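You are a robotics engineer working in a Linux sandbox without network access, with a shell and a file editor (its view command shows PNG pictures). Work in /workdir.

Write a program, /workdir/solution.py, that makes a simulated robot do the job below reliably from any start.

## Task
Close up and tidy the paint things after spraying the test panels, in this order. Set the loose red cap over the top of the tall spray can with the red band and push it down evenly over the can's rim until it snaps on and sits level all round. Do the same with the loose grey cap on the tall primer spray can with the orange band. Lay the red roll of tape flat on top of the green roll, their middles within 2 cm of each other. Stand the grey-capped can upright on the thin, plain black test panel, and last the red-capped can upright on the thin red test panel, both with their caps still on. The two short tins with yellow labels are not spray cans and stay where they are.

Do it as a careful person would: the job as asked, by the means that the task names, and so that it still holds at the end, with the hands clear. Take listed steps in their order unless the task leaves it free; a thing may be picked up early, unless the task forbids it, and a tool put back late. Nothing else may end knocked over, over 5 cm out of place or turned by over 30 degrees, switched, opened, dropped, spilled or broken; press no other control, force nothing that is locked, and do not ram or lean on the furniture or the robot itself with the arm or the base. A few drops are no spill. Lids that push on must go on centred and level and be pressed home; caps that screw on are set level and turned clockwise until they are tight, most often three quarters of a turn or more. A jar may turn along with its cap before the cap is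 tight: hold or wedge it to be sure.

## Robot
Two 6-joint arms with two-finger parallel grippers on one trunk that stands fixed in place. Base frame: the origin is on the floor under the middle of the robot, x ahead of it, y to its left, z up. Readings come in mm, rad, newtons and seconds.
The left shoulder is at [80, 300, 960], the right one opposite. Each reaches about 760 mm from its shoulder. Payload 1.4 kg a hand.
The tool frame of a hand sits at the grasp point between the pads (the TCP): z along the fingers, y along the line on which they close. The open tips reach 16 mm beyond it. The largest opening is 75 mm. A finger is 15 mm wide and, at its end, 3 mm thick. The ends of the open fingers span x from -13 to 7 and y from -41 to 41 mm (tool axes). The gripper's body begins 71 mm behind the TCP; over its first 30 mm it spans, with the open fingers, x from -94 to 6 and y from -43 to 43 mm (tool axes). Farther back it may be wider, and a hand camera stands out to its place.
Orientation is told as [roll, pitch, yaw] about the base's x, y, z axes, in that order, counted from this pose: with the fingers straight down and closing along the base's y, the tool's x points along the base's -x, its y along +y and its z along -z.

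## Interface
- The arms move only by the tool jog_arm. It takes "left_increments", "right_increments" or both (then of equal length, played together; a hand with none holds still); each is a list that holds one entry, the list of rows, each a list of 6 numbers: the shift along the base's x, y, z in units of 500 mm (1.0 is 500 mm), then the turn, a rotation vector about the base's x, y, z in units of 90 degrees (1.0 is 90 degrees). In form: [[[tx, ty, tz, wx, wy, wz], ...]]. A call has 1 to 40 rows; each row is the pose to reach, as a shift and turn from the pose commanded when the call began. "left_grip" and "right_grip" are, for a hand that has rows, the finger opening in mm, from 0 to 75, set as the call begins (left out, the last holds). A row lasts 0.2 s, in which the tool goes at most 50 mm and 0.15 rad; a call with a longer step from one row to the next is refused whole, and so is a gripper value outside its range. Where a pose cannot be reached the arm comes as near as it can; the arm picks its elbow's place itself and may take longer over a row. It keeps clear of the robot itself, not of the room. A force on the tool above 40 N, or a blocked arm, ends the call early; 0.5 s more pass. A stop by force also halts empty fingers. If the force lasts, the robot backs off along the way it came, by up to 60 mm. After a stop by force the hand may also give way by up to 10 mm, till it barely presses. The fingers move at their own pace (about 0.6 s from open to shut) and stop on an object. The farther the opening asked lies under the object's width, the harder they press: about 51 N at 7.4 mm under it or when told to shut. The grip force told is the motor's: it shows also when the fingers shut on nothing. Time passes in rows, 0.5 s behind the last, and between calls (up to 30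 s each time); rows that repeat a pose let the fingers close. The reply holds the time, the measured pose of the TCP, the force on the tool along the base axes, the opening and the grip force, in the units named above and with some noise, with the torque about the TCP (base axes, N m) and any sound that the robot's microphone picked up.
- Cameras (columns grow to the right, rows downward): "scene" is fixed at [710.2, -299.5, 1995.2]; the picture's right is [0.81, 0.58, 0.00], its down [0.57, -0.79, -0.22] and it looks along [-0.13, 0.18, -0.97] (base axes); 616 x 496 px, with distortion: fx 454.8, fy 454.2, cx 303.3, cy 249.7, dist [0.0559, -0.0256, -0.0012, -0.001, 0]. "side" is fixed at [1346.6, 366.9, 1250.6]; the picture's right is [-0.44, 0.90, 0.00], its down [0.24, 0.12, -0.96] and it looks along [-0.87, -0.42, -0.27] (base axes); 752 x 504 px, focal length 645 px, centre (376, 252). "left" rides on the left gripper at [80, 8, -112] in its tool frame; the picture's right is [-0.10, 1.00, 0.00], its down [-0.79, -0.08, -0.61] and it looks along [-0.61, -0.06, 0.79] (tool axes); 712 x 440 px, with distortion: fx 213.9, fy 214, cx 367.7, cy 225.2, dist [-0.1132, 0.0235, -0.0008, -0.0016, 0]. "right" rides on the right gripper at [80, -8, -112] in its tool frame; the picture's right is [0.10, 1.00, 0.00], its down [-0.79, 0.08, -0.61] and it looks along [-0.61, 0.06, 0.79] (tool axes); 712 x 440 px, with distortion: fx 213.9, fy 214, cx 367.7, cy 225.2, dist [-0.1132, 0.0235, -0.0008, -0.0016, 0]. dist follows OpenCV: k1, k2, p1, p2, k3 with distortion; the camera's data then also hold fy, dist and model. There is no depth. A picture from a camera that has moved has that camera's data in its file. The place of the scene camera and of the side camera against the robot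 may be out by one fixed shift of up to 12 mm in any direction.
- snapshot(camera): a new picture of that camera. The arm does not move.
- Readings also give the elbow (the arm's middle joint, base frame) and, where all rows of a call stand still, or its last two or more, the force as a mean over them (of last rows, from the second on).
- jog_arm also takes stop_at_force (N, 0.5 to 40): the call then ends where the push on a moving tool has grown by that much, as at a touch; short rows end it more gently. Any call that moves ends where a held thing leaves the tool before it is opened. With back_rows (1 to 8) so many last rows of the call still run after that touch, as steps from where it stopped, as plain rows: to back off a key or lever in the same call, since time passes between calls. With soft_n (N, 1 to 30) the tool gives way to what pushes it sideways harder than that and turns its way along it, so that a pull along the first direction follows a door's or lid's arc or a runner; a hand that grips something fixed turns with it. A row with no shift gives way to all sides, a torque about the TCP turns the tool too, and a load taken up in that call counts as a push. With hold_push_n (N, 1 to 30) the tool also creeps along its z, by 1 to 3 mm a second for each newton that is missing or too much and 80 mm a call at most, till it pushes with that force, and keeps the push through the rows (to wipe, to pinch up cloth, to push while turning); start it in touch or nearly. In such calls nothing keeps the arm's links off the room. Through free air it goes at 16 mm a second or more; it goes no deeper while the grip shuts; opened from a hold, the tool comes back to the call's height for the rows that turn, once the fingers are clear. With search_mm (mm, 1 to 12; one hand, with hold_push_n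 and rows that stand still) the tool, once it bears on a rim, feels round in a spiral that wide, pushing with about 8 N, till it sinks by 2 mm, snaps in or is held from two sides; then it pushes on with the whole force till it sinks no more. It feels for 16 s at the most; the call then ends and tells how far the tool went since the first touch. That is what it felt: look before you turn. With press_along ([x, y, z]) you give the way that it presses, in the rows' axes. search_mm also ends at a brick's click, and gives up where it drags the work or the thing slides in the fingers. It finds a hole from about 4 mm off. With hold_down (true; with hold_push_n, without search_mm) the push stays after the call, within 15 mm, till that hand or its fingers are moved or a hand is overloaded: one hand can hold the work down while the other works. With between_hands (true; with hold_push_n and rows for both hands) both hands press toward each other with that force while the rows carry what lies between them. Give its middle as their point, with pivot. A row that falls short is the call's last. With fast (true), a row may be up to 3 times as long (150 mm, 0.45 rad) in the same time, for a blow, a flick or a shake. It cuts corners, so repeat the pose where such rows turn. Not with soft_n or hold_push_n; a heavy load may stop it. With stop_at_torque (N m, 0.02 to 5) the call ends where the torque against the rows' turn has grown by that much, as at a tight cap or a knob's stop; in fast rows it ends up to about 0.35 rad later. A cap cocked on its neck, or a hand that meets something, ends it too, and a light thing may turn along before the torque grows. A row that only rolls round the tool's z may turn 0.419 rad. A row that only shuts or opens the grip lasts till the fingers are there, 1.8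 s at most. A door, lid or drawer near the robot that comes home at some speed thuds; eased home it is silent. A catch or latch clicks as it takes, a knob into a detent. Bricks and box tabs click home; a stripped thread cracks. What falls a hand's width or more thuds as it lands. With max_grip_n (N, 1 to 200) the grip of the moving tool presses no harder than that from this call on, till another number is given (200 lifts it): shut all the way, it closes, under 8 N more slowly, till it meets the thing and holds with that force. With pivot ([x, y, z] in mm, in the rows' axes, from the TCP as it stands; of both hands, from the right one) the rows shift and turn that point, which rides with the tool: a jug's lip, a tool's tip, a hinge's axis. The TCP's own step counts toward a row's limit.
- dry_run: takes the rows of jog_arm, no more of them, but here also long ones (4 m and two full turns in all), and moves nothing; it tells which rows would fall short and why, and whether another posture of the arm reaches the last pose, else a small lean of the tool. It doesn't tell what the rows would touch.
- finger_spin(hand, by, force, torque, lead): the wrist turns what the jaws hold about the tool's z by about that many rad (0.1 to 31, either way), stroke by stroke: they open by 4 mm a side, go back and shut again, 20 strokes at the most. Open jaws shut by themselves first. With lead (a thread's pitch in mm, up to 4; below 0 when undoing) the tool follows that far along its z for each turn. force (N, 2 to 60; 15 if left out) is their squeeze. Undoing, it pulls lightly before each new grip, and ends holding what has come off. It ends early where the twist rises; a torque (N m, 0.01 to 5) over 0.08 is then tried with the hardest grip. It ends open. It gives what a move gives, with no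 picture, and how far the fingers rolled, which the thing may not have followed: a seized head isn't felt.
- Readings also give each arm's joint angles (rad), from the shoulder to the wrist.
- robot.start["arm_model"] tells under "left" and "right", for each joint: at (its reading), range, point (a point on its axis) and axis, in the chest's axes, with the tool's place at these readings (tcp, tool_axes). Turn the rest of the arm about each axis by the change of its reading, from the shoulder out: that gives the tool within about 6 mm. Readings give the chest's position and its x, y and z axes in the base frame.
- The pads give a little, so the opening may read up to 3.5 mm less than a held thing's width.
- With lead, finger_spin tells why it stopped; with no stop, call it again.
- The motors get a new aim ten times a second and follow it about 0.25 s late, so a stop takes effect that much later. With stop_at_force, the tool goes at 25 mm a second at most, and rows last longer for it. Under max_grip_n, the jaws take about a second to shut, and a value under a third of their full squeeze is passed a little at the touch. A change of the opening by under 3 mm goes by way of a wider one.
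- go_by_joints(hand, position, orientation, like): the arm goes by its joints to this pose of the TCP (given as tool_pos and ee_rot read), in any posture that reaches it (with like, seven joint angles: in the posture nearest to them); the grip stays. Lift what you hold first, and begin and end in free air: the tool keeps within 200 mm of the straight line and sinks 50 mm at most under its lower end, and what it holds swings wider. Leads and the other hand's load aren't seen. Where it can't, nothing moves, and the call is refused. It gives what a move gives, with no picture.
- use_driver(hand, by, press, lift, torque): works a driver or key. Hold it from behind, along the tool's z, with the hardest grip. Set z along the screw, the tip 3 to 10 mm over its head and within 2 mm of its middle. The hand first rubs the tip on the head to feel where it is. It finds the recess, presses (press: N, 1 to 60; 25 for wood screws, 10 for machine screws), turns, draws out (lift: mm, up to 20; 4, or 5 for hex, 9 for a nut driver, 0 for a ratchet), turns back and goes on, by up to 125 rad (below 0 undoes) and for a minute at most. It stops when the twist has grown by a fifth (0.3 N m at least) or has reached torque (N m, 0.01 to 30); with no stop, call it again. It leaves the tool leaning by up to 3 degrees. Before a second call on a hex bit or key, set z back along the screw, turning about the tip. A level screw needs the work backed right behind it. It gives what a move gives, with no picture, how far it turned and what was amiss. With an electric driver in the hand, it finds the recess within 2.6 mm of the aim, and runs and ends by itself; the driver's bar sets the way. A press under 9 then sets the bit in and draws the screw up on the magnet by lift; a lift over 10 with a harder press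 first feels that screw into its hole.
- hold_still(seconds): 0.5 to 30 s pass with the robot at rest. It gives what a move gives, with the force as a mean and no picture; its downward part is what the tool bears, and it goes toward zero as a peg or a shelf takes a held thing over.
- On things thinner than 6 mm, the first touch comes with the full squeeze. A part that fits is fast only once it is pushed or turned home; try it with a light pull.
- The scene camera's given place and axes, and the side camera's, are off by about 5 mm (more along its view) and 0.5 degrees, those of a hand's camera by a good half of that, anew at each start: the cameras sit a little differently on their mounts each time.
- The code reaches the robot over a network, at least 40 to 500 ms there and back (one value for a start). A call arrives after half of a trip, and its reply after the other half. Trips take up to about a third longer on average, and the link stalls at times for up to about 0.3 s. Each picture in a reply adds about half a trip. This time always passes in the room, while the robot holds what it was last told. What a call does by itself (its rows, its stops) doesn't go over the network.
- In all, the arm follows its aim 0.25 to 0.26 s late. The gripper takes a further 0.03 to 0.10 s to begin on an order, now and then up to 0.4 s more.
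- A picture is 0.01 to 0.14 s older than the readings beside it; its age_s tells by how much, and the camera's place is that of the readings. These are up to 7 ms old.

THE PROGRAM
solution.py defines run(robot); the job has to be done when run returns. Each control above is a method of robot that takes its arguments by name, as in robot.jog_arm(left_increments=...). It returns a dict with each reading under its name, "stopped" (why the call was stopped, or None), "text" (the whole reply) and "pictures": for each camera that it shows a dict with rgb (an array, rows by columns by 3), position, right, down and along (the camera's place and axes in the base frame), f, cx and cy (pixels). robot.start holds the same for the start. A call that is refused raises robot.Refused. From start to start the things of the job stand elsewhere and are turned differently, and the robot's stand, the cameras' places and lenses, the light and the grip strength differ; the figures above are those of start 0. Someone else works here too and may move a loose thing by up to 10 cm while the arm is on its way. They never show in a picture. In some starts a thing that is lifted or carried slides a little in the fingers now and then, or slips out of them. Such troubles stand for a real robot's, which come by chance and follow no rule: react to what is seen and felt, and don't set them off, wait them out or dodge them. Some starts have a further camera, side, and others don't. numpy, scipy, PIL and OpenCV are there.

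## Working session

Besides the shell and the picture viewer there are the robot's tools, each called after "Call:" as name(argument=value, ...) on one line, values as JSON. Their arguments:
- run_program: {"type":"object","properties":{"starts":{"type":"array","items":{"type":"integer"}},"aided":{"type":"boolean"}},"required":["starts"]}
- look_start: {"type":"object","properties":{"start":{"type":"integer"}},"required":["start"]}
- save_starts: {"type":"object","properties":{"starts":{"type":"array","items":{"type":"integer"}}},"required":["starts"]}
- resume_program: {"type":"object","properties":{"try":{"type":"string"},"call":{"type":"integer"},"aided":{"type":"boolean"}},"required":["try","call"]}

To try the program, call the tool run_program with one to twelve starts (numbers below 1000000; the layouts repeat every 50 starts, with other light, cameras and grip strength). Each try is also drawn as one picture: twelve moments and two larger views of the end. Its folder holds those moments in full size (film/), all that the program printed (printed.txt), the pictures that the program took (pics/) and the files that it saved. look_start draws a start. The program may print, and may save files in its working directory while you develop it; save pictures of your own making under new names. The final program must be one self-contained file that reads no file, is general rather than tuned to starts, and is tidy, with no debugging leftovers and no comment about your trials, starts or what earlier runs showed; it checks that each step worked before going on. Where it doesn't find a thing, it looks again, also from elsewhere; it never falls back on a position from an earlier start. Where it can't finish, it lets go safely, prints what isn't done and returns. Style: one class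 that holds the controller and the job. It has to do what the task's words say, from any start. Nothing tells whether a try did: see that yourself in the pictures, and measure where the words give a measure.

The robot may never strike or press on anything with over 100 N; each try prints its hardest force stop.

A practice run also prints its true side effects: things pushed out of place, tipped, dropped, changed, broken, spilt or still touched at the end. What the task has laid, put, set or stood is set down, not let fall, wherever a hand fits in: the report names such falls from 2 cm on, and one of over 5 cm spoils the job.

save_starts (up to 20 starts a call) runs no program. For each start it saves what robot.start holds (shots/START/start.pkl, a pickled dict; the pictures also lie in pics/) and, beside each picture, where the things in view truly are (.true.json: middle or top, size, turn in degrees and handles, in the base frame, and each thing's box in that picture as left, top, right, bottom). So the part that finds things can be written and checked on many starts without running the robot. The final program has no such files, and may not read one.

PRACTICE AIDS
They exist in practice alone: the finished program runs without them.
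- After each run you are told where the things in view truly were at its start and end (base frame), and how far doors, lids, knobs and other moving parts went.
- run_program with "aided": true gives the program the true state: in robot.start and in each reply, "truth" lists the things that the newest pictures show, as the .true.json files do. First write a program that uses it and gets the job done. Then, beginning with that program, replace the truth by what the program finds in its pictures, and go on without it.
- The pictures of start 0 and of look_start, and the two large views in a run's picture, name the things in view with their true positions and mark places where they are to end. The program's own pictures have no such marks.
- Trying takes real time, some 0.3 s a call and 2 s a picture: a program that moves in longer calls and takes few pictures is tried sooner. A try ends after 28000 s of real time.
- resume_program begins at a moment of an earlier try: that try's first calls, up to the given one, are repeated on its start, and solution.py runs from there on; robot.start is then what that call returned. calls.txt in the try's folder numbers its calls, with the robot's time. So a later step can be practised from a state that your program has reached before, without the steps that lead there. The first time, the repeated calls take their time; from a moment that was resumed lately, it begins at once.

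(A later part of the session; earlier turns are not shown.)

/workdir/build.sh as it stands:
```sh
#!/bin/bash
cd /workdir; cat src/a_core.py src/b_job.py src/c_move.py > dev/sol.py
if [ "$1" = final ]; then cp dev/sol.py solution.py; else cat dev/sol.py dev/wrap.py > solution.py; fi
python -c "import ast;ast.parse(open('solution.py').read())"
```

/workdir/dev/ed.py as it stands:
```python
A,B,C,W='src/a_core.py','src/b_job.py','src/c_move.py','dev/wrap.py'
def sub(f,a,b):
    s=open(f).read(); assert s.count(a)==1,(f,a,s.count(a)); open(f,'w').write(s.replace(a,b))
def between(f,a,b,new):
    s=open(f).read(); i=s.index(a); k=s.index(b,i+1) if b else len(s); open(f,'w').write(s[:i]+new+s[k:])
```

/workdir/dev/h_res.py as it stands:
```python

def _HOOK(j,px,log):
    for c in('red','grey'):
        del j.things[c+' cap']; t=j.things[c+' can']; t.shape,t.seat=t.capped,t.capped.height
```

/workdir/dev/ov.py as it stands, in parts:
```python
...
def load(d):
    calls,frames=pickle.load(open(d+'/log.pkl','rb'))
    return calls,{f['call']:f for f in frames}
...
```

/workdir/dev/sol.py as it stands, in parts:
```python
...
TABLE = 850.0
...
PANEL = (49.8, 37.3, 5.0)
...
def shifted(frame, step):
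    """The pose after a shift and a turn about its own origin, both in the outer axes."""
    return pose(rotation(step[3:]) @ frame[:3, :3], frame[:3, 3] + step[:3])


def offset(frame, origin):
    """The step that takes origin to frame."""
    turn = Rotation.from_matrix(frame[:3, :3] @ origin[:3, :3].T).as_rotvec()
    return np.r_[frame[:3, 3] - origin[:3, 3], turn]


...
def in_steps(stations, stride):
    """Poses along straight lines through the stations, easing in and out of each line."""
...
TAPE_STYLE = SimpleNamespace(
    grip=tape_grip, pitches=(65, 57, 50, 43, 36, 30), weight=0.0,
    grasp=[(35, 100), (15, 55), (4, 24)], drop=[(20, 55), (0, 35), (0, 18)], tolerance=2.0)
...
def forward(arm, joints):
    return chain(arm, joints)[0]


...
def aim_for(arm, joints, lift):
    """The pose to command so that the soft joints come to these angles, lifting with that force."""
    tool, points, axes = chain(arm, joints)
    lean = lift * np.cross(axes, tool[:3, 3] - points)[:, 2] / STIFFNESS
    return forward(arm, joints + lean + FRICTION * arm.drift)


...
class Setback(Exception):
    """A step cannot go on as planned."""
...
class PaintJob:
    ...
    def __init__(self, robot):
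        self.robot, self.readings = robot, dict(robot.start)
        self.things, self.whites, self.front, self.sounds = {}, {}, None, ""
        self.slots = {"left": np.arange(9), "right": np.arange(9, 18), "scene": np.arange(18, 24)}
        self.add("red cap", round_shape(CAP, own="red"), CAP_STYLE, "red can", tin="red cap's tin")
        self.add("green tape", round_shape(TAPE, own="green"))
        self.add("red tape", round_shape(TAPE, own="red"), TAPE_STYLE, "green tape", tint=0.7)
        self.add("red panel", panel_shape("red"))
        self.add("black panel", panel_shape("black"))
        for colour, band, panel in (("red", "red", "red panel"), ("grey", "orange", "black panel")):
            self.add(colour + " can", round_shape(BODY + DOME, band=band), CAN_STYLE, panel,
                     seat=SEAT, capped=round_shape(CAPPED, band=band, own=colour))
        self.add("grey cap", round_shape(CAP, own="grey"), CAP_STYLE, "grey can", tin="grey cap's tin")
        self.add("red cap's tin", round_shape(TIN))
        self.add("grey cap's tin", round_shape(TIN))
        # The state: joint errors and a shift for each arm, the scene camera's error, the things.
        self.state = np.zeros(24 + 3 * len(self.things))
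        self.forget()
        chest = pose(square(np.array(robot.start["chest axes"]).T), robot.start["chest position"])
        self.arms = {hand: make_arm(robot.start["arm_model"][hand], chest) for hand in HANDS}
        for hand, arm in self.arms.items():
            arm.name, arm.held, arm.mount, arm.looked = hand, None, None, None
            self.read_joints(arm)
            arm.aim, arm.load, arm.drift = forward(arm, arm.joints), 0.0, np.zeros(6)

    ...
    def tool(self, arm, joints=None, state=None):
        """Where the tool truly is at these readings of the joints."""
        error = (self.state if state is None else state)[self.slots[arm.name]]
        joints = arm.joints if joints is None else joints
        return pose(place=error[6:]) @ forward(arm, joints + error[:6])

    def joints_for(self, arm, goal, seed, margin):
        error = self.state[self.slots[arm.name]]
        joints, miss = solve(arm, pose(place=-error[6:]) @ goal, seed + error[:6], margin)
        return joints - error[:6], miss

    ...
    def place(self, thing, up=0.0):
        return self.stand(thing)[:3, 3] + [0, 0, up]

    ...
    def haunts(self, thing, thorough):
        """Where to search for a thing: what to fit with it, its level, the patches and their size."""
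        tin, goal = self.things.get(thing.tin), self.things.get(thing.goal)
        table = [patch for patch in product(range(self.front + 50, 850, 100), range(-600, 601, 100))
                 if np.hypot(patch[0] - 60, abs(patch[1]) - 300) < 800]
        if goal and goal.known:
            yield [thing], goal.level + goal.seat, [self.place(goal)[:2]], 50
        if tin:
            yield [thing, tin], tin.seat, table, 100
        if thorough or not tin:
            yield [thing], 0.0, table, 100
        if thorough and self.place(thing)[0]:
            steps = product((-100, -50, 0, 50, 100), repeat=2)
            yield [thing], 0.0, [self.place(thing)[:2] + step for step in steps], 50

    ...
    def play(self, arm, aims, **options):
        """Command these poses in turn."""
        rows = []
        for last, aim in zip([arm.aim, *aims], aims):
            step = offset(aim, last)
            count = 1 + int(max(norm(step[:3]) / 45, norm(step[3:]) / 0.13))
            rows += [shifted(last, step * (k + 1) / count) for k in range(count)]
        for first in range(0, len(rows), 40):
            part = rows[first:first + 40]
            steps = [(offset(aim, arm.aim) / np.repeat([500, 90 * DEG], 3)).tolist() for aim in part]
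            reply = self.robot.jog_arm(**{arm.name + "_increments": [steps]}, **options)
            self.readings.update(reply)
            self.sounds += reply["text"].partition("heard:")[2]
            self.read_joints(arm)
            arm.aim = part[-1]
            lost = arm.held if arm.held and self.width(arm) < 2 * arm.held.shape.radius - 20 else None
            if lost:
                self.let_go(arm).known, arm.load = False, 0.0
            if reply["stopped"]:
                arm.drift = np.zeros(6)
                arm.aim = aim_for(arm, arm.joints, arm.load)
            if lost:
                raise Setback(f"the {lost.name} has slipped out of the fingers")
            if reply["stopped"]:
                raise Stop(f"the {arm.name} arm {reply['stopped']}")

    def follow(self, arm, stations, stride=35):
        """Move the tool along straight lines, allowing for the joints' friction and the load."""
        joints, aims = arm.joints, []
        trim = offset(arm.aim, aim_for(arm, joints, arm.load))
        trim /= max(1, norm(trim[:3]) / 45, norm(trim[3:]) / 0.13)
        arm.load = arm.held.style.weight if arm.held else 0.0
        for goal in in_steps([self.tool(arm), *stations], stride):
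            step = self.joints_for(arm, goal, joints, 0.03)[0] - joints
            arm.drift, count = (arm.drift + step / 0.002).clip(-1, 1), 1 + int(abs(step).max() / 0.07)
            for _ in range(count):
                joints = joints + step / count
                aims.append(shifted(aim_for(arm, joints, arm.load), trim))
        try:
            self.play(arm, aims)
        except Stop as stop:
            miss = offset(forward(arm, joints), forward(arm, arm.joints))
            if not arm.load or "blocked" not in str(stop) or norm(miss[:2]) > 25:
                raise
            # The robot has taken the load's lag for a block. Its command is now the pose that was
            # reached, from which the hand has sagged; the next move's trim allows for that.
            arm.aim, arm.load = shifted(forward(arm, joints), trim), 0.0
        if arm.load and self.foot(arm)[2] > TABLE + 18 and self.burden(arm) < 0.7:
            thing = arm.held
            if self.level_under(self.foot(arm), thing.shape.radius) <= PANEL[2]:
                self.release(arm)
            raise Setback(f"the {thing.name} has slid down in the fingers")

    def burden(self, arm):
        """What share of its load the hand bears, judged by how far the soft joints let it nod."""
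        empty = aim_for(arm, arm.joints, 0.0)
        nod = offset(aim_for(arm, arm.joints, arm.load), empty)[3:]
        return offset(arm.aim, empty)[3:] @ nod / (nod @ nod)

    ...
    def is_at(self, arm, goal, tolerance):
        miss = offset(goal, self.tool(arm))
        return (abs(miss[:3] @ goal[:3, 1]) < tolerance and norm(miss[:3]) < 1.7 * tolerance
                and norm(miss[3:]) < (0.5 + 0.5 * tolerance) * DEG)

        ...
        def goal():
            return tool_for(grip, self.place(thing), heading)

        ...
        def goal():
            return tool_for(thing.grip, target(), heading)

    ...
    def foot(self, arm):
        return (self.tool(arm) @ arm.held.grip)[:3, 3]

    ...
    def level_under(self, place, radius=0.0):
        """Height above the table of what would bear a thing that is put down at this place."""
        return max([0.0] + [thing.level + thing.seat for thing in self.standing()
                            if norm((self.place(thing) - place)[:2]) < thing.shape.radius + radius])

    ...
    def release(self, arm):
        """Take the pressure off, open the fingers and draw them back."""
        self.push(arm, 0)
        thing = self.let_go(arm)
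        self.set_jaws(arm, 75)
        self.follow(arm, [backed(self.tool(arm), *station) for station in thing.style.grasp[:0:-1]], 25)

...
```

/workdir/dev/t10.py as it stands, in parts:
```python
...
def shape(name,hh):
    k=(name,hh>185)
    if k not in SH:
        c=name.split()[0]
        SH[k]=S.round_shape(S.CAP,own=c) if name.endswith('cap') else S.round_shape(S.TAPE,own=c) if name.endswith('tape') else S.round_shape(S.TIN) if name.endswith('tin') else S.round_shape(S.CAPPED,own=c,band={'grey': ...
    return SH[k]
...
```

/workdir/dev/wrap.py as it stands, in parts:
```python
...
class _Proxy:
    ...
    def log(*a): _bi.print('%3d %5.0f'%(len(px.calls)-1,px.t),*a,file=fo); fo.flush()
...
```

```bash
cd /workdir && cat > /tmp/e.py <<'E'
from ed import *
sub(B,'''            yield [thing], goal.level + goal.seat, [self.place(goal)[:2]], 50
''','''            yield [thing], goal.level + goal.seat, [self.place(goal)[:2]], 50
        elif thing.style is TAPE_STYLE:  # the one roll may hide the other
            yield [thing, goal], goal.seat, table, 100
''')
E
PYTHONPATH=dev python /tmp/e.py; ./build.sh; cat dev/sol.py dev/wrap.py dev/h_res.py > solution.py
```

```text
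(no output)
```

Call:
resume_program(try="025_start28", call=108, aided=true)

```text
start 28: the program ran to its end; ended at 1987 s after 574 calls; force stops 1, the hardest at 40 N; side effects: panel black was pushed out of place; picture: runs/032_start28/film.png
truly, at the start (base frame, mm): spray can middle [626.0, 13.0, 939.0], turned 143.0 degrees; spray can middle [571.0, -92.0, 939.0], turned 74.0 degrees; insulating tape middle [521.0, -518.0, 859.0], turned 21.0 degrees; insulating tape middle [511.0, -291.0, 859.0], turned 73.0 degrees; paint test panel middle [653.0, -415.0, 852.0], turned 41.0 degrees; paint test panel middle [549.0, 303.0, 852.0], turned 10.0 degrees; small wax polish tin middle [620.0, -220.0, 886.0], turned -90.0 degrees; small wax polish tin middle [620.0, 200.0, 886.0], turned -90.0 degrees; lid middle [620.0, -220.0, 948.0], turned -90.0 degrees; lid middle [620.0, 200.0, 948.0], turned -90.0 degrees; calibration tile middle [720.0, 390.0, 854.0], turned -88.0 degrees; read button middle [735.0, 492.0, 919.0], slid to -0.0 (shut 0.0, open 3.0); gloss meter middle [735.0, 520.0, 883.0], turned -90.0 degrees; orange polishing pad middle [826.0, -346.0, 969.0], turned -90.0 degrees; yellow backing plate middle [826.0, -346.0, 985.0], turned to 0.0 degrees (shut 0.0, open 360.0)
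truly, at the end (base frame, mm): spray can middle [626.0, 13.0, 939.0], turned 143.0 degrees; spray can middle [574.0, -89.0, 939.0], turned 66.0 degrees; insulating tape middle [508.0, -277.0, 878.0], turned 53.0 degrees; insulating tape middle [511.0, -293.0, 859.0], turned 73.0 degrees; paint test panel middle [744.0, -407.0, 852.0], turned 69.0 degrees; paint test panel middle [549.0, 303.0, 852.0], turned 10.0 degrees; lid middle [574.0, -89.0, 1023.0], turned -84.0 degrees; small wax polish tin middle [620.0, -220.0, 886.0], turned -90.0 degrees; small wax polish tin middle [620.0, 200.0, 886.0], turned -90.0 degrees; lid middle [626.0, 13.0, 1023.0], turned -107.0 degrees; rotary polisher middle [829.0, -339.0, 1076.0], turned -121.0 degrees; battery pack middle [824.0, -345.0, 1172.0], turned -121.0 degrees; yellow backing plate middle [826.0, -346.0, 985.0], turned to 0.0 degrees (shut 0.0, open 360.0)
truly, parts that move: read button slides from 0 (shut) to 3 (open) mm: -0 at the start, -0 to -0 on the way, -0 at the end; yellow backing plate turns from 0 (shut) to 360 (open) degrees: 0 at the start, 0 to 0 on the way, 0 at the end
407 Setback: the right arm stopped in row 5 (right hand): the arm was blocked; the commanded pose is now the measured one.
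512 Setback: the right hand cannot be lined up.
630 Setback: the right hand cannot be lined up.
681 Setback: the right arm stopped in row 4 (right hand): the force on the tool passed its limit at 40 N (the readings are from after the stop); the commanded pose is now the measured one.
849 Setback: the right arm stopped in row 5 (right hand): the arm was blocked; the commanded pose is now the measured one.
1027 Setback: the right hand cannot be lined up.
1202 Setback: the right hand cannot be lined up.
1292 Setback: the right arm stopped in row 6 (right hand): the arm was blocked; the commanded pose is now the measured one.
1394 Setback: the right hand cannot be lined up.
1454 Setback: the right arm stopped in row 5 (right hand): the arm was blocked; the commanded pose is now the measured one.
1554 Setback: the right hand cannot be lined up.
1652 Setback: the right arm stopped in row 5 (right hand): the arm was blocked; the commanded pose is now the measured one.
1752 Setback: the right hand cannot be lined up.
1862 Setback: the right hand cannot be lined up.
1964 Setback: the right hand cannot be lined up.
1986 Not done: the red tape is not on the green tape.
1986 Not done: the grey can is not on the black panel.
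1986 Not done: the red can is not on the red panel.
```

```bash
cd /workdir && awk '$2>=330 && $2<=520' runs/032_start28/log.txt | grep -E "move|SAY|blocked|PUSH|JAWS|PLAN|HELD" | sed 's/ TEXT.*/ BLK/; s/  */ /g; s/HELD grey can.*grip/HELD/' | cut -c1-170 | head -70
```

```text
 17 331 BLK
 17 331 move r 1 [544.7 -95.9 976.8] miss [ -9.1 -4.5 -27.6] [-2. 4.8 -0. ] trim [ 6.1 4.1 21.5 30.7 -63.9 -0.1]
 18 333 BLK
 18 333 move r 1 [544.7 -95.9 976.8] miss [ 4. 0.5 -10.2] [-0.8 1.3 -0.1] trim [ 1. 3. 31.9 45. -86.9 1.7]
 19 333 HELD [ 5.8 -0.1 4.1] [-54.5 -0. -17.6] tilt [1.3 0.7] err (array([-20.6, -4.7, 0.8]), 2)
 20 342 BLK
 20 342 move r 1 [ 518.8 -106.4 991.4] miss [ 5.6 2.4 -4.3] [-0.3 0.1 -0. ] trim [ -4.4 0.3 35.9 50. -88.6 3.5]
 21 342 HELD [ 5.9 -0.1 4.1] [-54.5 0. -17.7] tilt [1.9 0.9] err (array([-22.7, -4.4, 1.3]), 2)
 22 348 BLK
 22 348 move r 1 [ 491.3 -118.2 1016.3] miss [ 5.2 2. -0.5] [-0.3 -0. -0.1] trim [ -9.6 -2. 36. 53.2 -88.3 7.1]
 23 348 HELD [ 5.9 -0.1 3.9] [-54.5 -0. -17.7] tilt [1.7 0.8] err (array([-23.1, -3.5, 3. ]), 2)
 24 354 BLK
 24 354 move r 1 [ 492.4 -173.1 1016.3] miss [ 4. 2.3 -2.8] [ 0.3 0.8 -0.1] trim [ -13.8 -4.7 38.8 47.2 -101.4 6.8]
 25 354 HELD [ 5.9 -0.1 4. ] [-54.5 0. -17.7] tilt [2.2 0.1] err (array([-23.9, -4.5, 2.6]), 2)
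 26 361 BLK
 26 361 move r 1 [ 493.5 -228. 1016.3] miss [ 4.5 2.3 -2.7] [0.3 0.6 0.1] trim [ -18.6 -7.1 41.5 40.8 -111.2 5.3]
 27 361 HELD [ 5.9 -0.1 4. ] [-54.5 0. -17.7] tilt [ 1.7 -0.1] err (array([-25. , -5.7, 3.8]), 1)
 28 367 BLK
 28 367 move r 1 [ 494.7 -283. 1016.3] miss [ 6.3 3.7 -1.9] [0.2 0.3 0.1] trim [ -24.8 -10.8 42.3 33.9 -113.4 4.5]
 29 367 HELD [6.1 0.1 4.9] [-54.5 0.1 -17.7] tilt [ 1.1 -0.1] err (array([-26.4, -7. , 3. ]), 1)
 30 373 BLK
 30 373 move r 1 [ 495.8 -337.9 1016.3] miss [ 4.8 3.1 -7.3] [0.2 1. 0.2] trim [ -27.8 -13.1 45.3 26.3 -119.2 -0.9]
 31 373 HELD [ 6.1 -0.1 4.8] [-54.5 -0.1 -17.7] tilt [ 1.4 -0.3] err (array([-27.8, -8.2, 2.6]), 1)
 32 379 BLK
 32 379 move r 1 [ 497. -392.8 1016.3] miss [ 7.2 4. -10.3] [-0.1 1.5 0.5] trim [ -31.1 -14.9 47.7 22.5 -124.4 -8.1]
 33 379 HELD [ 6. -0. 4.6] [-54.5 -0. -17.7] tilt [1.5 0. ] err (array([-29.8, -9.7, 1.8]), 2)
 34 384 BLK
 34 384 move r 1 [ 526.3 -399.1 1003.8] miss [ 7.8 2.7 -13.9] [-0.4 2. -0. ] trim [ -32.8 -14.1 50.6 20.8 -130.4 -2.7]
 35 384 HELD [ 6. -0.1 4.4] [-54.5 -0.1 -17.7] tilt [2. 0.3] err (array([-29.7, -11. , 1. ]), 2)
 36 389 BLK
 36 389 move r 1 [ 555.7 -405.3 991.3] miss [ 10.3 3.3 -15.1] [-0.3 1.8 0.1] trim [ -35.5 -13.8 51.8 18. -126. -1.7]
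 37 389 HELD [ 6.5 -0.1 4.1] [-54.5 -0.1 -17.7] tilt [1.7 0.2] err (array([-30.4, -12. , 0. ]), 2)
 39 389 HELD [ 6.5 -0.1 4.1] [-54.5 -0.1 -17.7] tilt [1.8 0.2] err (array([-29.6, -12. , -0.5]), 2)
 40 400 BLK
 40 400 move r 1 [ 623.9 -419.6 987. ] miss [ 12.4 5.2 -14.8] [-0.5 1.9 0.1] trim [ -38.5 -14.9 51.3 18. -120.6 0.2]
 41 402 BLK
 41 402 move r 1 [ 623.9 -419.6 987. ] miss [ 14.2 4.7 -26.9] [-0.5 3.1 -0. ] trim [ -42.7 -15.2 62.3 18.2 -136.7 4.1]
 42 405 BLK
 42 405 move r 1 [ 623.9 -419.6 987. ] miss [ 19.3 5.1 -32. ] [-0.5 3.8 0.2] trim [ -47. -14.3 68.8 17. -146.4 3. ]
 43 407 BLK
 43 407 SAY Setback: the right arm stopped in row 5 (right hand): the arm was blocked; the commanded pose is now the measured one.
 47 410 HELD [ 9.2 -0.7 7.5] [-54.5 -0. -17.7] tilt [3.2 1.2] err (array([-28.2, -11. , -3.2]), 4)
 48 419 BLK
 48 419 move r 1 [ 641.8 -414.9 988.6] miss [ -8.1 3.2 -32.5] [0.9 4.6 0.1] trim [ 4.7 -2.5 33.9 -14.3 -81.1 -2.2]
 49 422 BLK
 49 422 move r 1 [ 641.8 -414.9 988.6] miss [ -5.7 2.3 -28.9] [1. 5. 0.2] trim [ 6.8 -4.1 64.4 -29.5 -168.9 -5.8]
 50 424 BLK
 50 424 move r 1 [ 641.8 -414.9 988.6] miss [ -2.9 1.3 -30.9] [ 0.8 4.1 -0. ] trim [ 4.6 -3.6 76.7 -32.8 -189. -3.4]
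 51 427 BLK
 51 427 move r 1 [ 641.8 -414.9 988.6] miss [ -1.9 1.1 -31.8] [0.8 3.8 0.1] trim [ 1.8 -2.7 77.7 -31.6 -177.1 -4.3]
 52 427 HELD [ 8.8 -0.7 6.3] [-54.5 -0.4 -17.7] tilt [ 3.7 -1.2] err (array([-29.7, -9. , 0.5]), 3)
 53 433 BLK
 53 433 move r 1 [ 597. -409.8 976. ] miss [ 3.7 1.5 -20.4] [ 0.5 1.1 -0.1] trim [ -3.6 -3.1 65.5 -28.1 -120.8 -1.3]
 54 433 HELD [ 8.6 -0.8 6.5] [-54.5 -0.6 -17.7] tilt [ 2.9 -1.3] err (array([-29.7, -8.7, 0.4]), 2)
 55 439 BLK
 55 439 move r 1 [ 554.1 -405.8 994.8] miss [ -7.6 3.5 -36.2] [ 1.3 5.9 -0.2] trim [ 1.2 -4.7 82.9 -40.6 -184.9 3.1]
 56 439 HELD [ 8.6 -0.8 6.6] [-54.5 -0.5 -17.7] tilt [ 5.7 -1.3] err (array([-29.1, -6.8, 2.3]), 5)
 58 439 HELD [ 8.6 -0.7 6.6] [-54.5 -0.5 -17.7] tilt [ 5.8 -1.3] err (array([-29.1, -6.4, 2.3]), 5)
 59 450 BLK
 59 450 move r 1 [ 621.2 -419.5 989.7] miss [ -5. 3.9 -35. ] [0.9 4.4 0. ] trim [ 2.3 -5.7 81.1 -37.3 -177. 1.6]
 60 452 BLK
 60 452 move r 1 [ 621.2 -419.5 989.7] miss [ -3.2 3.6 -35.5] [0.8 4.2 0.1] trim [ 1.3 -6.2 81.5 -33.5 -171.9 0.3]
 61 455 BLK
 61 455 move r 1 [ 621.2 -419.5 989.7] miss [ -2.4 3.3 -36.5] [0.8 3.9 0. ] trim [ 0.1 -6.2 82.4 -31.3 -162.4 -0.4]
 62 458 BLK
 62 458 move r 1 [ 621.2 -419.5 989.7] miss [ -2.7 3.4 -37. ] [0.8 3.9 0. ] trim [ -0.2 -6.2 82.9 -31.1 -156.9 -0.8]
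 63 458 HELD [ 8.1 -0.7 7.4] [-54.5 -0.6 -17.7] tilt [ 3.8 -0.9] err (array([-27.9, -7.5, -2.1]), 2)
 64 464 BLK
 64 464 move r 1 [ 620. -419.7 989.5] miss [ -1.4 3.7 -35. ] [0.7 3.6 0.2] trim [ -1.3 -6.7 80.7 -27.8 -147.3 -4. ]
 65 466 BLK
```

```bash
cd /workdir && awk '$2>=640 && $2<=700' runs/032_start28/log.txt | grep -E "move|SAY|blocked|force on|PUSH|JAWS|PLAN|HELD|TRAVEL" | sed 's/ TEXT.*/ BLK/; s/  */ /g; s/HELD grey can.*grip/HELD/' | cut -c1-170 | head -24; awk '$2>=520 && $2<=640' runs/032_start28/log.txt | grep -E "SAY|PLAN|FIND|GONE|JAWS" | cut -c1-150 | head; python - <<'E'
import pickle,numpy as np
calls,_=pickle.load(open('/workdir/runs/032_start28/log.pkl','rb'))
for i,(n,k,r) in enumerate(calls):
    if r.get('stopped') and 'force' in r['stopped']:
        print(i,r['right_tool_pos'],r['right_ee_rot'],r['right_wrist_force'],r['right_joint angles']); print((np.array(k['right_increments'][0])*np.r_[[500]*3,[np.pi/2]*3]).round(2))
E
```

```text
128 672 BLK
128 672 move r 1 [ 651.9 -429.2 981.9] miss [ 16.2 -4.7 -29.6] [-2. -8.8 -0.9] trim [-18.1 7. 69.3 52.3 281.2 35.8]
129 676 BLK
129 676 move r 1 [ 651.9 -429.2 981.9] miss [ 23. -8. -30.9] [ -2.7 -11.4 -1.2] trim [-23. 9.2 58.7 64.2 326.4 37.8]
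130 680 BLK
130 680 move r 1 [ 651.9 -429.2 981.9] miss [ 30.3 -9.2 -31.1] [ -3. -13.3 -1.5] trim [-29.7 10.5 50.1 68.7 360.9 41.7]
131 682 BLK
131 682 SAY Setback: the right arm stopped in row 4 (right hand): the force on the tool passed its limit at 40 N (the readings are from after the stop); the commanded pos
135 684 HELD [ 8.9 -0.2 1.7] [-56.9 -0.1 -6.8] tilt [-13.1 3.2] err (array([-29.1, -2.8, -4. ]), 14)
123   630 SAY Setback: the right hand cannot be lined up.
127   636 GONE black panel 3
127   636 FIND black panel False 0.40 [ 629.8 -422.2  850. ] None cpu 12.7
127   636 FIND black panel False 0.20 [ 629.8 -422.2  850. ] None cpu 18.9
131 [693.7, -446.8, 1018.2] [2.885, -1.265, 3.072] [7.3, -2.0, 1.2] [-0.195, 0.798, 0.0, 1.67, -1.196, 1.709, 0.038]
[[ 6.230e+00 -2.060e+00  8.630e+00 -2.000e-02 -1.300e-01 -1.000e-02]
 [ 1.245e+01 -4.120e+00  1.726e+01 -5.000e-02 -2.500e-01 -2.000e-02]
 [ 1.868e+01 -6.180e+00  2.589e+01 -7.000e-02 -3.800e-01 -2.000e-02]
 [ 1.711e+01 -5.710e+00  3.018e+01 -6.000e-02 -3.500e-01 -2.000e-02]
 [ 1.635e+01 -5.840e+00  3.469e+01 -6.000e-02 -3.400e-01 -2.000e-02]
 [ 1.495e+01 -5.350e+00  3.681e+01 -6.000e-02 -3.200e-01 -2.000e-02]
 [ 1.346e+01 -5.380e+00  3.920e+01 -6.000e-02 -3.000e-01 -1.000e-02]
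 [ 1.181e+01 -4.810e+00  4.154e+01 -5.000e-02 -2.800e-01 -1.000e-02]
 [ 1.038e+01 -4.500e+00  4.382e+01 -5.000e-02 -2.500e-01 -1.000e-02]
 [ 8.700e+00 -3.930e+00  4.607e+01 -5.000e-02 -2.300e-01 -1.000e-02]
 [ 7.440e+00 -3.510e+00  4.797e+01 -4.000e-02 -2.100e-01 -1.000e-02]
 [ 5.970e+00 -3.000e+00  4.987e+01 -4.000e-02 -1.900e-01 -0.000e+00]
 [ 4.020e+00 -2.310e+00  5.246e+01 -3.000e-02 -1.600e-01  0.000e+00]
 [ 3.270e+00 -2.040e+00  5.342e+01 -3.000e-02 -1.500e-01  0.000e+00]]
```

```bash
cd /workdir && cat > /tmp/e.py <<'E'
from ed import *
between(C,'    def follow(self','    def burden(','''    def follow(self, arm, stations, stride=35):
        """Move the tool along straight lines, allowing for the joints' friction and the load."""
        joints, aims = arm.joints, []
        trim = offset(arm.aim, aim_for(arm, joints, arm.load))
        trim /= max(1, norm(trim[:3]) / 35, norm(trim[3:]) / 0.06)
        arm.load = arm.held.style.weight if arm.held else 0.0
        for goal in in_steps([self.tool(arm), *stations], stride):
            step = self.joints_for(arm, goal, joints, 0.03)[0] - joints
            arm.drift, count = (arm.drift + step / 0.002).clip(-1, 1), 1 + int(abs(step).max() / 0.07)
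            for _ in range(count):
                joints = joints + step / count
                aims.append(shifted(aim_for(arm, joints, arm.load + 1.15 * arm.sag), trim))
        try:
            self.play(arm, aims)
        except Stop as stop:
            miss = offset(forward(arm, joints), forward(arm, arm.joints))
            if not arm.load or "blocked" not in str(stop) or norm(miss[:2]) > 25:
                raise
            # The robot has taken the load's lag for a block, and the hand has sagged from the
            # pose it had reached. That is likely to recur, so the next move aims higher by as much.
            arm.aim = aims[-1]
            arm.load = arm.sag = arm.load * np.clip(self.burden(arm) - 1, 0, 0.7)
            arm.aim = aim_for(arm, arm.joints, arm.load)
        if arm.load and self.foot(arm)[2] > TABLE + 18 and self.burden(arm) < 0.7:
            thing = arm.held
            if self.level_under(self.foot(arm), thing.shape.radius) <= PANEL[2]:
                self.release(arm)
            raise Setback(f"the {thing.name} has slid down in the fingers")

''')
sub(C,'''        """Command these poses in turn."""
        rows = []
''','''        """Command these poses in turn."""
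        rows, arm.sag = [], 0.0
''')
sub(C,'''        miss = offset(goal, self.tool(arm))
        return (abs''','''        miss, tolerance = offset(goal, self.tool(arm)), max(tolerance, 6 * (arm.sag > 0))
        return (abs''')
sub(B,'''            arm.aim, arm.load, arm.drift = forward(arm, arm.joints), 0.0, np.zeros(6)''','''            arm.aim, arm.load, arm.sag, arm.drift = forward(arm, arm.joints), 0.0, 0.0, np.zeros(6)''')
E
PYTHONPATH=dev python /tmp/e.py; ./build.sh; cat dev/sol.py dev/wrap.py dev/h_res.py > solution.py
```

```text
(no output)
```

Call:
resume_program(try="025_start28", call=108, aided=true)

```text
start 28: the program ran to its end; ended at 2579 s after 359 calls; force stops 0; side effects: none; picture: runs/033_start28/film.png
truly, at the start (base frame, mm): spray can middle [626.0, 13.0, 939.0], turned 143.0 degrees; spray can middle [571.0, -92.0, 939.0], turned 74.0 degrees; insulating tape middle [521.0, -518.0, 859.0], turned 21.0 degrees; insulating tape middle [511.0, -291.0, 859.0], turned 73.0 degrees; paint test panel middle [653.0, -415.0, 852.0], turned 41.0 degrees; paint test panel middle [549.0, 303.0, 852.0], turned 10.0 degrees; small wax polish tin middle [620.0, -220.0, 886.0], turned -90.0 degrees; small wax polish tin middle [620.0, 200.0, 886.0], turned -90.0 degrees; lid middle [620.0, -220.0, 948.0], turned -90.0 degrees; lid middle [620.0, 200.0, 948.0], turned -90.0 degrees; calibration tile middle [720.0, 390.0, 854.0], turned -88.0 degrees; read button middle [735.0, 492.0, 919.0], slid to -0.0 (shut 0.0, open 3.0); gloss meter middle [735.0, 520.0, 883.0], turned -90.0 degrees; orange polishing pad middle [826.0, -346.0, 969.0], turned -90.0 degrees; yellow backing plate middle [826.0, -346.0, 985.0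], turned to 0.0 degrees (shut 0.0, open 360.0)
truly, at the end (base frame, mm): spray can middle [626.0, 13.0, 939.0], turned 143.0 degrees; spray can middle [691.0, -414.0, 944.0], turned 17.0 degrees; insulating tape middle [506.0, -291.0, 878.0], turned 47.0 degrees; insulating tape middle [511.0, -291.0, 859.0], turned 73.0 degrees; paint test panel middle [653.0, -415.0, 852.0], turned 41.0 degrees; paint test panel middle [549.0, 303.0, 852.0], turned 10.0 degrees; small wax polish tin middle [620.0, -220.0, 886.0], turned -90.0 degrees; small wax polish tin middle [620.0, 200.0, 886.0], turned -90.0 degrees; lid middle [691.0, -414.0, 1028.0], turned -134.0 degrees; lid middle [626.0, 13.0, 1023.0], turned -107.0 degrees
truly, parts that move: read button slides from 0 (shut) to 3 (open) mm: -0 at the start, -0 to -0 on the way, -0 at the end; yellow backing plate turns from 0 (shut) to 360 (open) degrees: 0 at the start, 0 to 0 on the way, 0 at the end
489 Setback: something on the table has been moved.
529 Setback: the grey can is not where it was.
696 Setback: the green tape cannot be found.
865 Setback: the green tape cannot be found.
1033 Setback: the green tape cannot be found.
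1202 Setback: the green tape cannot be found.
1371 Setback: the green tape cannot be found.
1539 Setback: the green tape cannot be found.
1708 Setback: the green tape cannot be found.
1876 Setback: the green tape cannot be found.
2044 Setback: the green tape cannot be found.
2212 Setback: the green tape cannot be found.
2368 Setback: the green tape cannot be found.
2536 Setback: the green tape cannot be found.
2578 Not done: the red tape is not on the green tape.
2578 Not done: the grey can is not on the black panel.
2578 Not done: the red can is not on the red panel.
```

```bash
cd /workdir && awk '$2>=330 && $2<=560' runs/033_start28/log.txt | grep -E "move|SAY|PUSH|JAWS|PLAN|HELD|FIND|GONE|REGIS|black panel" | sed 's/ TEXT.*/ BLK/; s/  */ /g; s/HELD grey can.*tilt/HELD/; s/ trim.*//' | cut -c1-130 | head -120
```

```text
 14 332 move r 1 [ 490.6 -124.1 959. ] miss [-0.7 -0. 1.5] [ 0.4 -0.3 0.6]
 19 336 black panel s ok e0.78 c0.98 s0.1 h1.0 err [-3.5 1.7] 
 20 342 move r 1 [ 491. -123.9 959. ] miss [ 0.7 0.1 -1.1] [-0.3 0.2 -0.2]
 25 346 black panel s ok e0.78 c0.98 s0.0 h1.0 err [-3.5 2. ] 
 26 353 move r 1 [ 532.6 -106.9 944. ] miss [-0.5 1.9 4.4] [ 0.6 -0.7 0.9]
 27 354 move r 1 [ 532.6 -106.9 944. ] miss [-1. 1.8 -1.7] [-0.2 0.5 -0. ]
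 28 356 move r 1 [ 532.6 -106.9 944. ] miss [-0.6 0.1 -1.3] [-0.2 0.2 0.2]
 30 359 move r 1 [ 529.6 -104.1 944. ] miss [ 2.3 -3.6 -3.6] [-0.7 0.3 -0.8]
 31 361 move r 1 [ 529.6 -104.1 944. ] miss [-0.3 -0.3 0.6] [ 0.1 -0.3 0.1]
 33 364 move r 1 [ 526.4 -102.2 944. ] miss [ 0.9 -1.2 0.4] [-0. 0.1 0. ]
 34 365 move r 1 [ 526.4 -102.2 944. ] miss [0. 0.7 0.6] [ 0.3 -0. -0.3]
 36 369 move r 1 [557.8 -89.2 944. ] miss [ 0.4 -1.6 1.5] [ 0.2 -0.2 -0.2]
 37 371 JAWS 0 65.1 [557.8 -90.3 945.5]
 38 374 move r 1 [557.7 -90.1 978.5] miss [ -8.5 -2.9 -27.8] [-1.9 4.4 0.1] bur 1.00
 39 376 move r 1 [557.7 -90.1 978.5] miss [-0.7 -1.5 -8.7] [-0.6 1.3 -0.1] bur 1.00
 40 376 HELD [1.4 0.3] err (array([-35.7, -0.3, 1.1]), 2)
 41 386 move r 1 [ 524.7 -100.5 991.2] miss [3.7 1.6 1.4] [ 0.1 -0.8 -0.1] bur 1.00
 42 386 HELD [1.5 0.6] err (array([-39. , 1.2, -2.3]), 1)
 43 392 move r 1 [ 497. -112. 1017.1] miss [1.3 1.6 1. ] [ 0.2 -0.6 -0.1] bur 1.00
 44 392 HELD [1.8 0.4] err (array([-39.4, 1.8, -1.6]), 1)
 45 399 move r 1 [ 501.3 -167.1 1017.1] miss [1.3 1.4 0.1] [-0.2 -0. 0. ] bur 1.00
 46 399 HELD [1.9 0.4] err (array([-38.7, 1. , -1.5]), 1)
 47 405 move r 1 [ 505.5 -222.2 1017.1] miss [2. 2.2 0.9] [-0.1 -0.4 0.5] bur 1.00
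 48 405 HELD [1. 0.2] err (array([-39.5, 1.4, -1.5]), 0)
 49 411 move r 1 [ 509.8 -277.3 1017.1] miss [4.2 2.1 2.2] [-0.2 -0.9 0.2] bur 1.00
 50 411 HELD [0.1 0.2] err (array([-39.8, 0.8, -2.6]), 1)
 51 418 move r 1 [ 514. -332.4 1017.1] miss [ 0.8 2.1 -0.7] [-0. -0. 0.4] bur 1.00
 52 418 HELD [ 0.4 -0.1] err (array([-40. , 0.5, -2.3]), 1)
 53 424 move r 1 [ 518.3 -387.4 1017.1] miss [0.5 1.9 0.3] [-0.1 -0.4 0.3] bur 1.00
 54 424 HELD [-0.4 0.1] err (array([-39.9, -0.2, -3.2]), 2)
 55 430 move r 1 [ 547.8 -393.1 1004.6] miss [ 0.7 -0.3 3. ] [-0.2 -0.8 -0.1] bur 1.00
 56 430 HELD [-0.8 0.3] err (array([-40.3, -0.1, -3.1]), 2)
 57 436 move r 1 [ 577.2 -398.7 992.1] miss [ 2.8 -0. 5.4] [-0.2 -1.5 0.1] bur 1.00
 58 436 HELD [-1.5 0.1] err (array([-40.9, -0.2, -4. ]), 2)
 59 436 black panel s ok e0.52 c0.66 s0.1 h0.7 err [-3.9 2.7] 
 60 436 HELD [-1.4 0.1] err (array([-41.2, -0.1, -3.6]), 2)
 60 436 black panel r -- e-0.00 c0.33 s2.3 h0.2 err [-3.9 2.7] 
 61 448 move r 1 [ 645.9 -411.8 987.1] miss [2.5 0.6 8.4] [-0.2 -1.5 0. ] bur 1.00
 62 448 HELD [-1.5 0.2] err (array([-39.3, 0.1, -4.9]), 2)
 63 454 move r 1 [ 645.8 -411.7 972.2] miss [ 2.4 -0. 6.6] [-0.1 -0.9 -0.1] bur 1.00
 64 454 HELD [-0.9 0. ] err (array([-39.7, -0.5, -4.8]), 2)
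 64 454 black panel r -- e0.11 c0.14 s2.7 h0.3 err [-3.9 2.7] 
 65 462 move r 1 [ 645.9 -411.7 952.2] miss [ 3.2 -0.2 6.3] [-0.1 -0.9 -0.1] bur 1.00
 66 463 PUSH (2,) 6.6 [ 647.4 -411.4 951.8]
 67 466 PUSH (0,) 0.4 [ 647.1 -410.4 951.4]
 68 468 JAWS 75 75.1 [ 647. -410.6 951.3]
 69 471 move r 2 [ 568.5 -395.6 966.3] miss [-1.1 0.6 -3.8] [0.2 0.7 0.1]
 70 471 black panel r -- e0.16 c0.48 s0.6 h0.7 err [-4. 3.] 
 70 471 PLAN red can 25.7 left pitch 18 heading -27 cpu 0.2
 71 479 move r 1 [ 350. -260. 1090.] miss [ 1. -1.9 4.9] [-0.5 -0.7 -0.2]
 72 485 move l 1 [474.7 90.2 984. ] miss [ 0.3 0.7 -3. ] [ 0.4 0.8 -0. ]
 73 485 black panel s ok e0.63 c0.80 s0.2 h0.7 err [-3.8 3. ] 
 73 485 GONE grey can 1
 77 489 black panel s ok e0.65 c0.80 s0.1 h0.8 err [-7. 2.3] 
 77 489 black panel r -- e0.96 c0.85 s5.3 h0.7 err [-7. 2.3] 
 77 489 GONE grey can 3
 77 489 FIND grey can True 0.79 [ 682.4 -413.5 855. ] [-8.6 0.5] cpu 0.5
 77 489 SAY Setback: something on the table has been moved.
 81 498 black panel s ok e0.77 c0.97 s0.1 h0.7 err [-9.2 1.7] 
 81 498 black panel r ok e0.97 c0.91 s3.8 h0.7 err [-9. 1.] 
 81 498 PLAN grey can 24.7 right pitch 18 heading -10 cpu 0.2
 82 509 move l 1 [ 350. 260. 1090.] miss [-0.5 0.9 3.7] [-0.5 -0.2 0.2]
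 83 515 move r 1 [ 516.7 -383.5 989. ] miss [-1.1 2.5 -7.1] [0.2 0.8 0.2]
 84 515 black panel s ok e0.77 c0.97 s0.4 h0.7 err [-9.5 1.2] 
 85 515 black panel r -- e0.21 c0.59 s0.5 h0.7 err [-11.2 0.5] 
 86 521 move r 1 [ 598. -401.1 964. ] miss [2.9 0.2 8.8] [-0.2 -1.4 0. ]
 87 522 move r 1 [ 598. -401.1 964. ] miss [-0.7 0.6 -2.1] [0. 0.6 0.1]
 88 522 black panel r -- e0.04 c0.68 s1.2 h0.6 err [-11.5 0.4] 
 89 526 move r 1 [ 640.6 -408.4 949. ] miss [-0.1 -0.1 -0.1] [-0.3 -0.3 -0.1]
 90 526 black panel r -- e0.08 c0.58 s0.7 h0.5 err [-11.5 0.4] 
 94 530 black panel r -- e0.07 c0.58 s0.8 h0.5 err [-11.4 0.4] 
 94 530 GONE black panel 3
 94 530 FIND black panel False 0.40 [ 641.5 -414.4 850. ] [-11.5 0.6] cpu 14.4
 94 530 FIND black panel False 0.20 [ 641.5 -414.4 850. ] [-11.5 0.6] cpu 21.4
 94 530 SAY Setback: the grey can is not where it was.
```

```bash
cd /workdir && awk '$1>=6 && $1<=36' runs/033_start28/log.txt | grep -E "PIC right|grey can|FIND|REGIS|tape|REVIEW" | sed 's/  */ /g' | cut -c1-130 | head -70; python - <<'E'
import pickle,numpy as np
calls,_=pickle.load(open('/workdir/runs/033_start28/log.pkl','rb'))
last=None
for i,(n,k,r) in enumerate(calls[:45]):
    c=[o['centre'] for o in r.get('truth') or [] if o['name']=='spray can' and o['centre'][1]<-40]
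    if c and c!=last: print(i,c); last=c
E
```

```text
 6 273 PIC right tool [ 349.1 -261. 1099. ] pitch 40.8 dq [0. 0. 0. 0. 0. 0.] w 74.8
 6 273 FIND green tape False 0.40 [ 0. 0. 850.] None cpu 1.2
 6 273 FIND red tape True 0.57 [ 497.3 -310.9 850. ] [-13.7 -19.9] cpu 2.3
 6 273 FIND red panel True 0.61 [540.4 294.6 850. ] [-8.6 -8.4] cpu 6.3
 6 273 FIND black panel True 0.52 [ 646.4 -427.1 850. ] [ -6.6 -12.1] cpu 5.0
 6 273 REGISTER [ 0.2 0.2 0.2 0.8 0.5 -2.2] [-0.4 0.1 0.9 8.8 -0.7 0.5] cpu 15.8
 6 273 FIND green tape True 0.42 [ 500.8 -296. 850. ] [-10.2 -5. ] cpu 4.1
 6 273 FIND red tape True 0.65 [ 502.6 -290.1 869.5] [-3.4 0.9] cpu 0.2
 6 273 FIND red panel True 1.71 [548.6 304.1 850. ] [-0.4 1.1] cpu 5.9
 6 273 FIND black panel True 0.83 [ 651.7 -416.1 850. ] [-1.3 -1.1] cpu 7.2
 6 273 FIND red can True 0.84 [625. 14.2 850. ] [-1. 1.2] cpu 4.9
 6 273 FIND grey can True 0.89 [568.2 -92. 850. ] [-0.8 1. ] cpu 4.5
 6 273 FIND red cap's tin True 0.86 [618.9 200.8 850. ] [-1.1 0.8] cpu 1.7
 6 273 FIND grey cap's tin False 0.40 [ 0. 0. 850.] None cpu 4.4
 6 273 FIND grey cap's tin False 0.20 [ 0. 0. 850.] None cpu 4.4
 6 273 REVIEW False
 6 273 PLAN grey can 25.4 right pitch 18 heading 22 cpu 0.2
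 8 311 red tape s ok e0.84 c0.98 s0.3 h1.0 err [-2.6 1.4] 
 8 311 grey can s ok e0.80 c0.98 s0.8 h1.0 err [-0.9 1.4] 
 9 311 PIC right tool [ 413.2 -155.1 982.3] pitch 18.2 dq [-0.5 0.5 1.6 7.4 -1.1 0.3] w 74.8
 9 311 grey can r -- e0.37 c0.98 s3.4 h1.0 err [-0.9 1.4] 
 9 311 red tape r ok e0.64 c0.86 s2.3 h0.6 err [-3.9 1.4] 
 13 317 PIC right tool [ 415.3 -149.3 990. ] pitch 16.8 dq [ 0. 0.5 0.8 6.7 -1.1 0.9] w 74.8
 13 317 red tape s ok e0.84 c0.98 s0.1 h1.0 err [-3.9 1.4] 
 13 317 red tape l ok e0.63 c0.89 s0.8 h0.9 err [-3.8 1.4] 
 13 317 red tape r ok e0.62 c0.86 s0.5 h0.6 err [-4. 1.2] 
 13 317 grey can s ok e0.81 c0.98 s0.7 h1.0 err [-1.9 0.2] 
 13 317 grey can l ok e0.58 c0.98 s0.8 h1.0 err [-1.9 0.6] 
 13 317 grey can r -- e0.10 c0.30 s3.8 h1.0 err [-1.9 0.6] 
 13 317 FIND grey cap's tin False 0.40 [ 0. 0. 850.] None cpu 3.5
 13 317 FIND grey cap's tin True 0.36 [ 617.8 -217.6 850. ] [-2.2 2.4] cpu 4.0
 13 317 REVIEW False
 15 332 PIC right tool [ 490. -124.3 960.7] pitch 17.6 dq [ 0.1 0.4 0.6 7.6 -1.2 0.9] w 74.8
 15 332 grey can r -- e0.05 c0.25 s1.6 h1.0 err [-1.6 0.4] 
 19 336 PIC right tool [ 490.1 -124.1 959.5] pitch 17.7 dq [ 0.1 0.4 0.6 7.6 -1.2 0.9] w 74.8
 19 336 red tape s ok e0.83 c0.98 s0.2 h1.0 err [-3.9 0.9] 
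 19 336 red tape l ok e0.61 c0.90 s0.5 h0.9 err [-3.8 0.9] 
 19 336 grey can s ok e0.79 c0.98 s0.6 h1.0 err [-1.2 0.2] 
 19 336 grey can l ok e0.60 c0.98 s0.8 h1.0 err [-1.2 0.6] 
 19 336 grey can r -- e-0.02 c0.35 s0.6 h0.9 err [-1.2 0.6] 
 19 336 REVIEW False
 21 342 PIC right tool [ 491.7 -124.2 958.4] pitch 18.2 dq [ 0.1 0.9 0.6 8.8 -1.4 0.5] w 74.8
 21 342 grey can r -- e0.00 c0.26 s0.5 h1.0 err [-1.2 0.5] 
 25 346 PIC right tool [ 491.6 -123.5 958.7] pitch 18.1 dq [ 0.1 0.9 0.6 8.8 -1.4 0.5] w 74.8
 25 346 red tape s ok e0.84 c0.98 s0.2 h1.0 err [-3.3 1.3] 
 25 346 red tape l ok e0.62 c0.90 s0.4 h0.9 err [-3.3 1.3] 
 25 346 grey can s ok e0.82 c0.98 s0.6 h1.0 err [-1.2 0.2] 
 25 346 grey can l ok e0.59 c0.97 s0.8 h1.0 err [-1.3 0.6] 
 25 346 grey can r -- e0.01 c0.21 s1.8 h1.0 err [-1.3 0.6] 
 25 346 REVIEW False
 29 356 PIC right tool [ 532.2 -106.8 942.9] pitch 18.2 dq [ 0.1 0.9 0.6 8.8 -1.4 0.5] w 74.8
 29 356 grey can r ok e0.62 c0.94 s4.1 h0.7 err [-33.2 0.3] 
 32 361 PIC right tool [ 529.1 -104.3 944.7] pitch 17.7 dq [-0.8 1.3 0.5 8.4 -2.2 -0.2] w 74.8
 32 361 grey can r ok e0.74 c0.94 s3.9 h0.8 err [-36.5 2.2] 
 35 365 PIC right tool [ 526.2 -101.7 944.7] pitch 17.9 dq [-0.8 1.3 0.5 8.7 -2.1 -0.6] w 74.8
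 35 365 grey can r ok e0.76 c0.94 s2.0 h0.8 err [-37.4 2. ] 
0 [[569.0, -93.0, 939.0]]
26 [[598.0, -90.0, 939.0]]
38 [[587.0, -93.0, 942.0]]
39 [[595.0, -90.0, 961.0]]
41 [[570.0, -99.0, 988.0]]
42 [[570.0, -99.0, 987.0]]
43 [[540.0, -111.0, 1012.0]]
```

```bash
cd /workdir && for d in runs/02[125]_*; do awk -v d=$d '/PIC (left|right)/{pic=$0; first=""} / (ok|--) e/{ if(first==""){first=$0} } /PIC scene/{ if(first ~ /--/ && prevhold==0) lastfail=first; else lastfail="" ; } /REVIEW/{ if(lastfail!="" ) print d, $NF, lastfail; lastfail=""}' $d/log.txt; done | sed 's/  */ /g' | cut -c1-120 | head -50
```

```text
runs/021_start12 True 139 278 red cap's tin l -- e0.46 c0.50 s1.4 h0.2 err [-6.2 0.5] 
runs/021_start18 True 78 196 red tape r -- e0.02 c0.04 s0.3 h1.0 err None 
runs/025_start36 False 44 129 grey cap r -- e0.23 c0.86 s1.2 h1.0 err [-8.6 -6.3] 
runs/025_start36 True 56 149 grey cap r -- e0.48 c0.37 s2.3 h0.7 err [-6.1 -5.2] 
runs/025_start36 False 75 207 grey cap r -- e0.44 c0.56 s2.5 h1.0 err [-5.4 -5.1] 
runs/025_start36 False 82 227 grey cap r -- e0.45 c0.47 s1.3 h1.0 err [ 1.9 -4.9] 
runs/025_start36 True 118 317 red tape r -- e-0.01 c0.25 s0.6 h1.0 err [28.4 40.2] 
```

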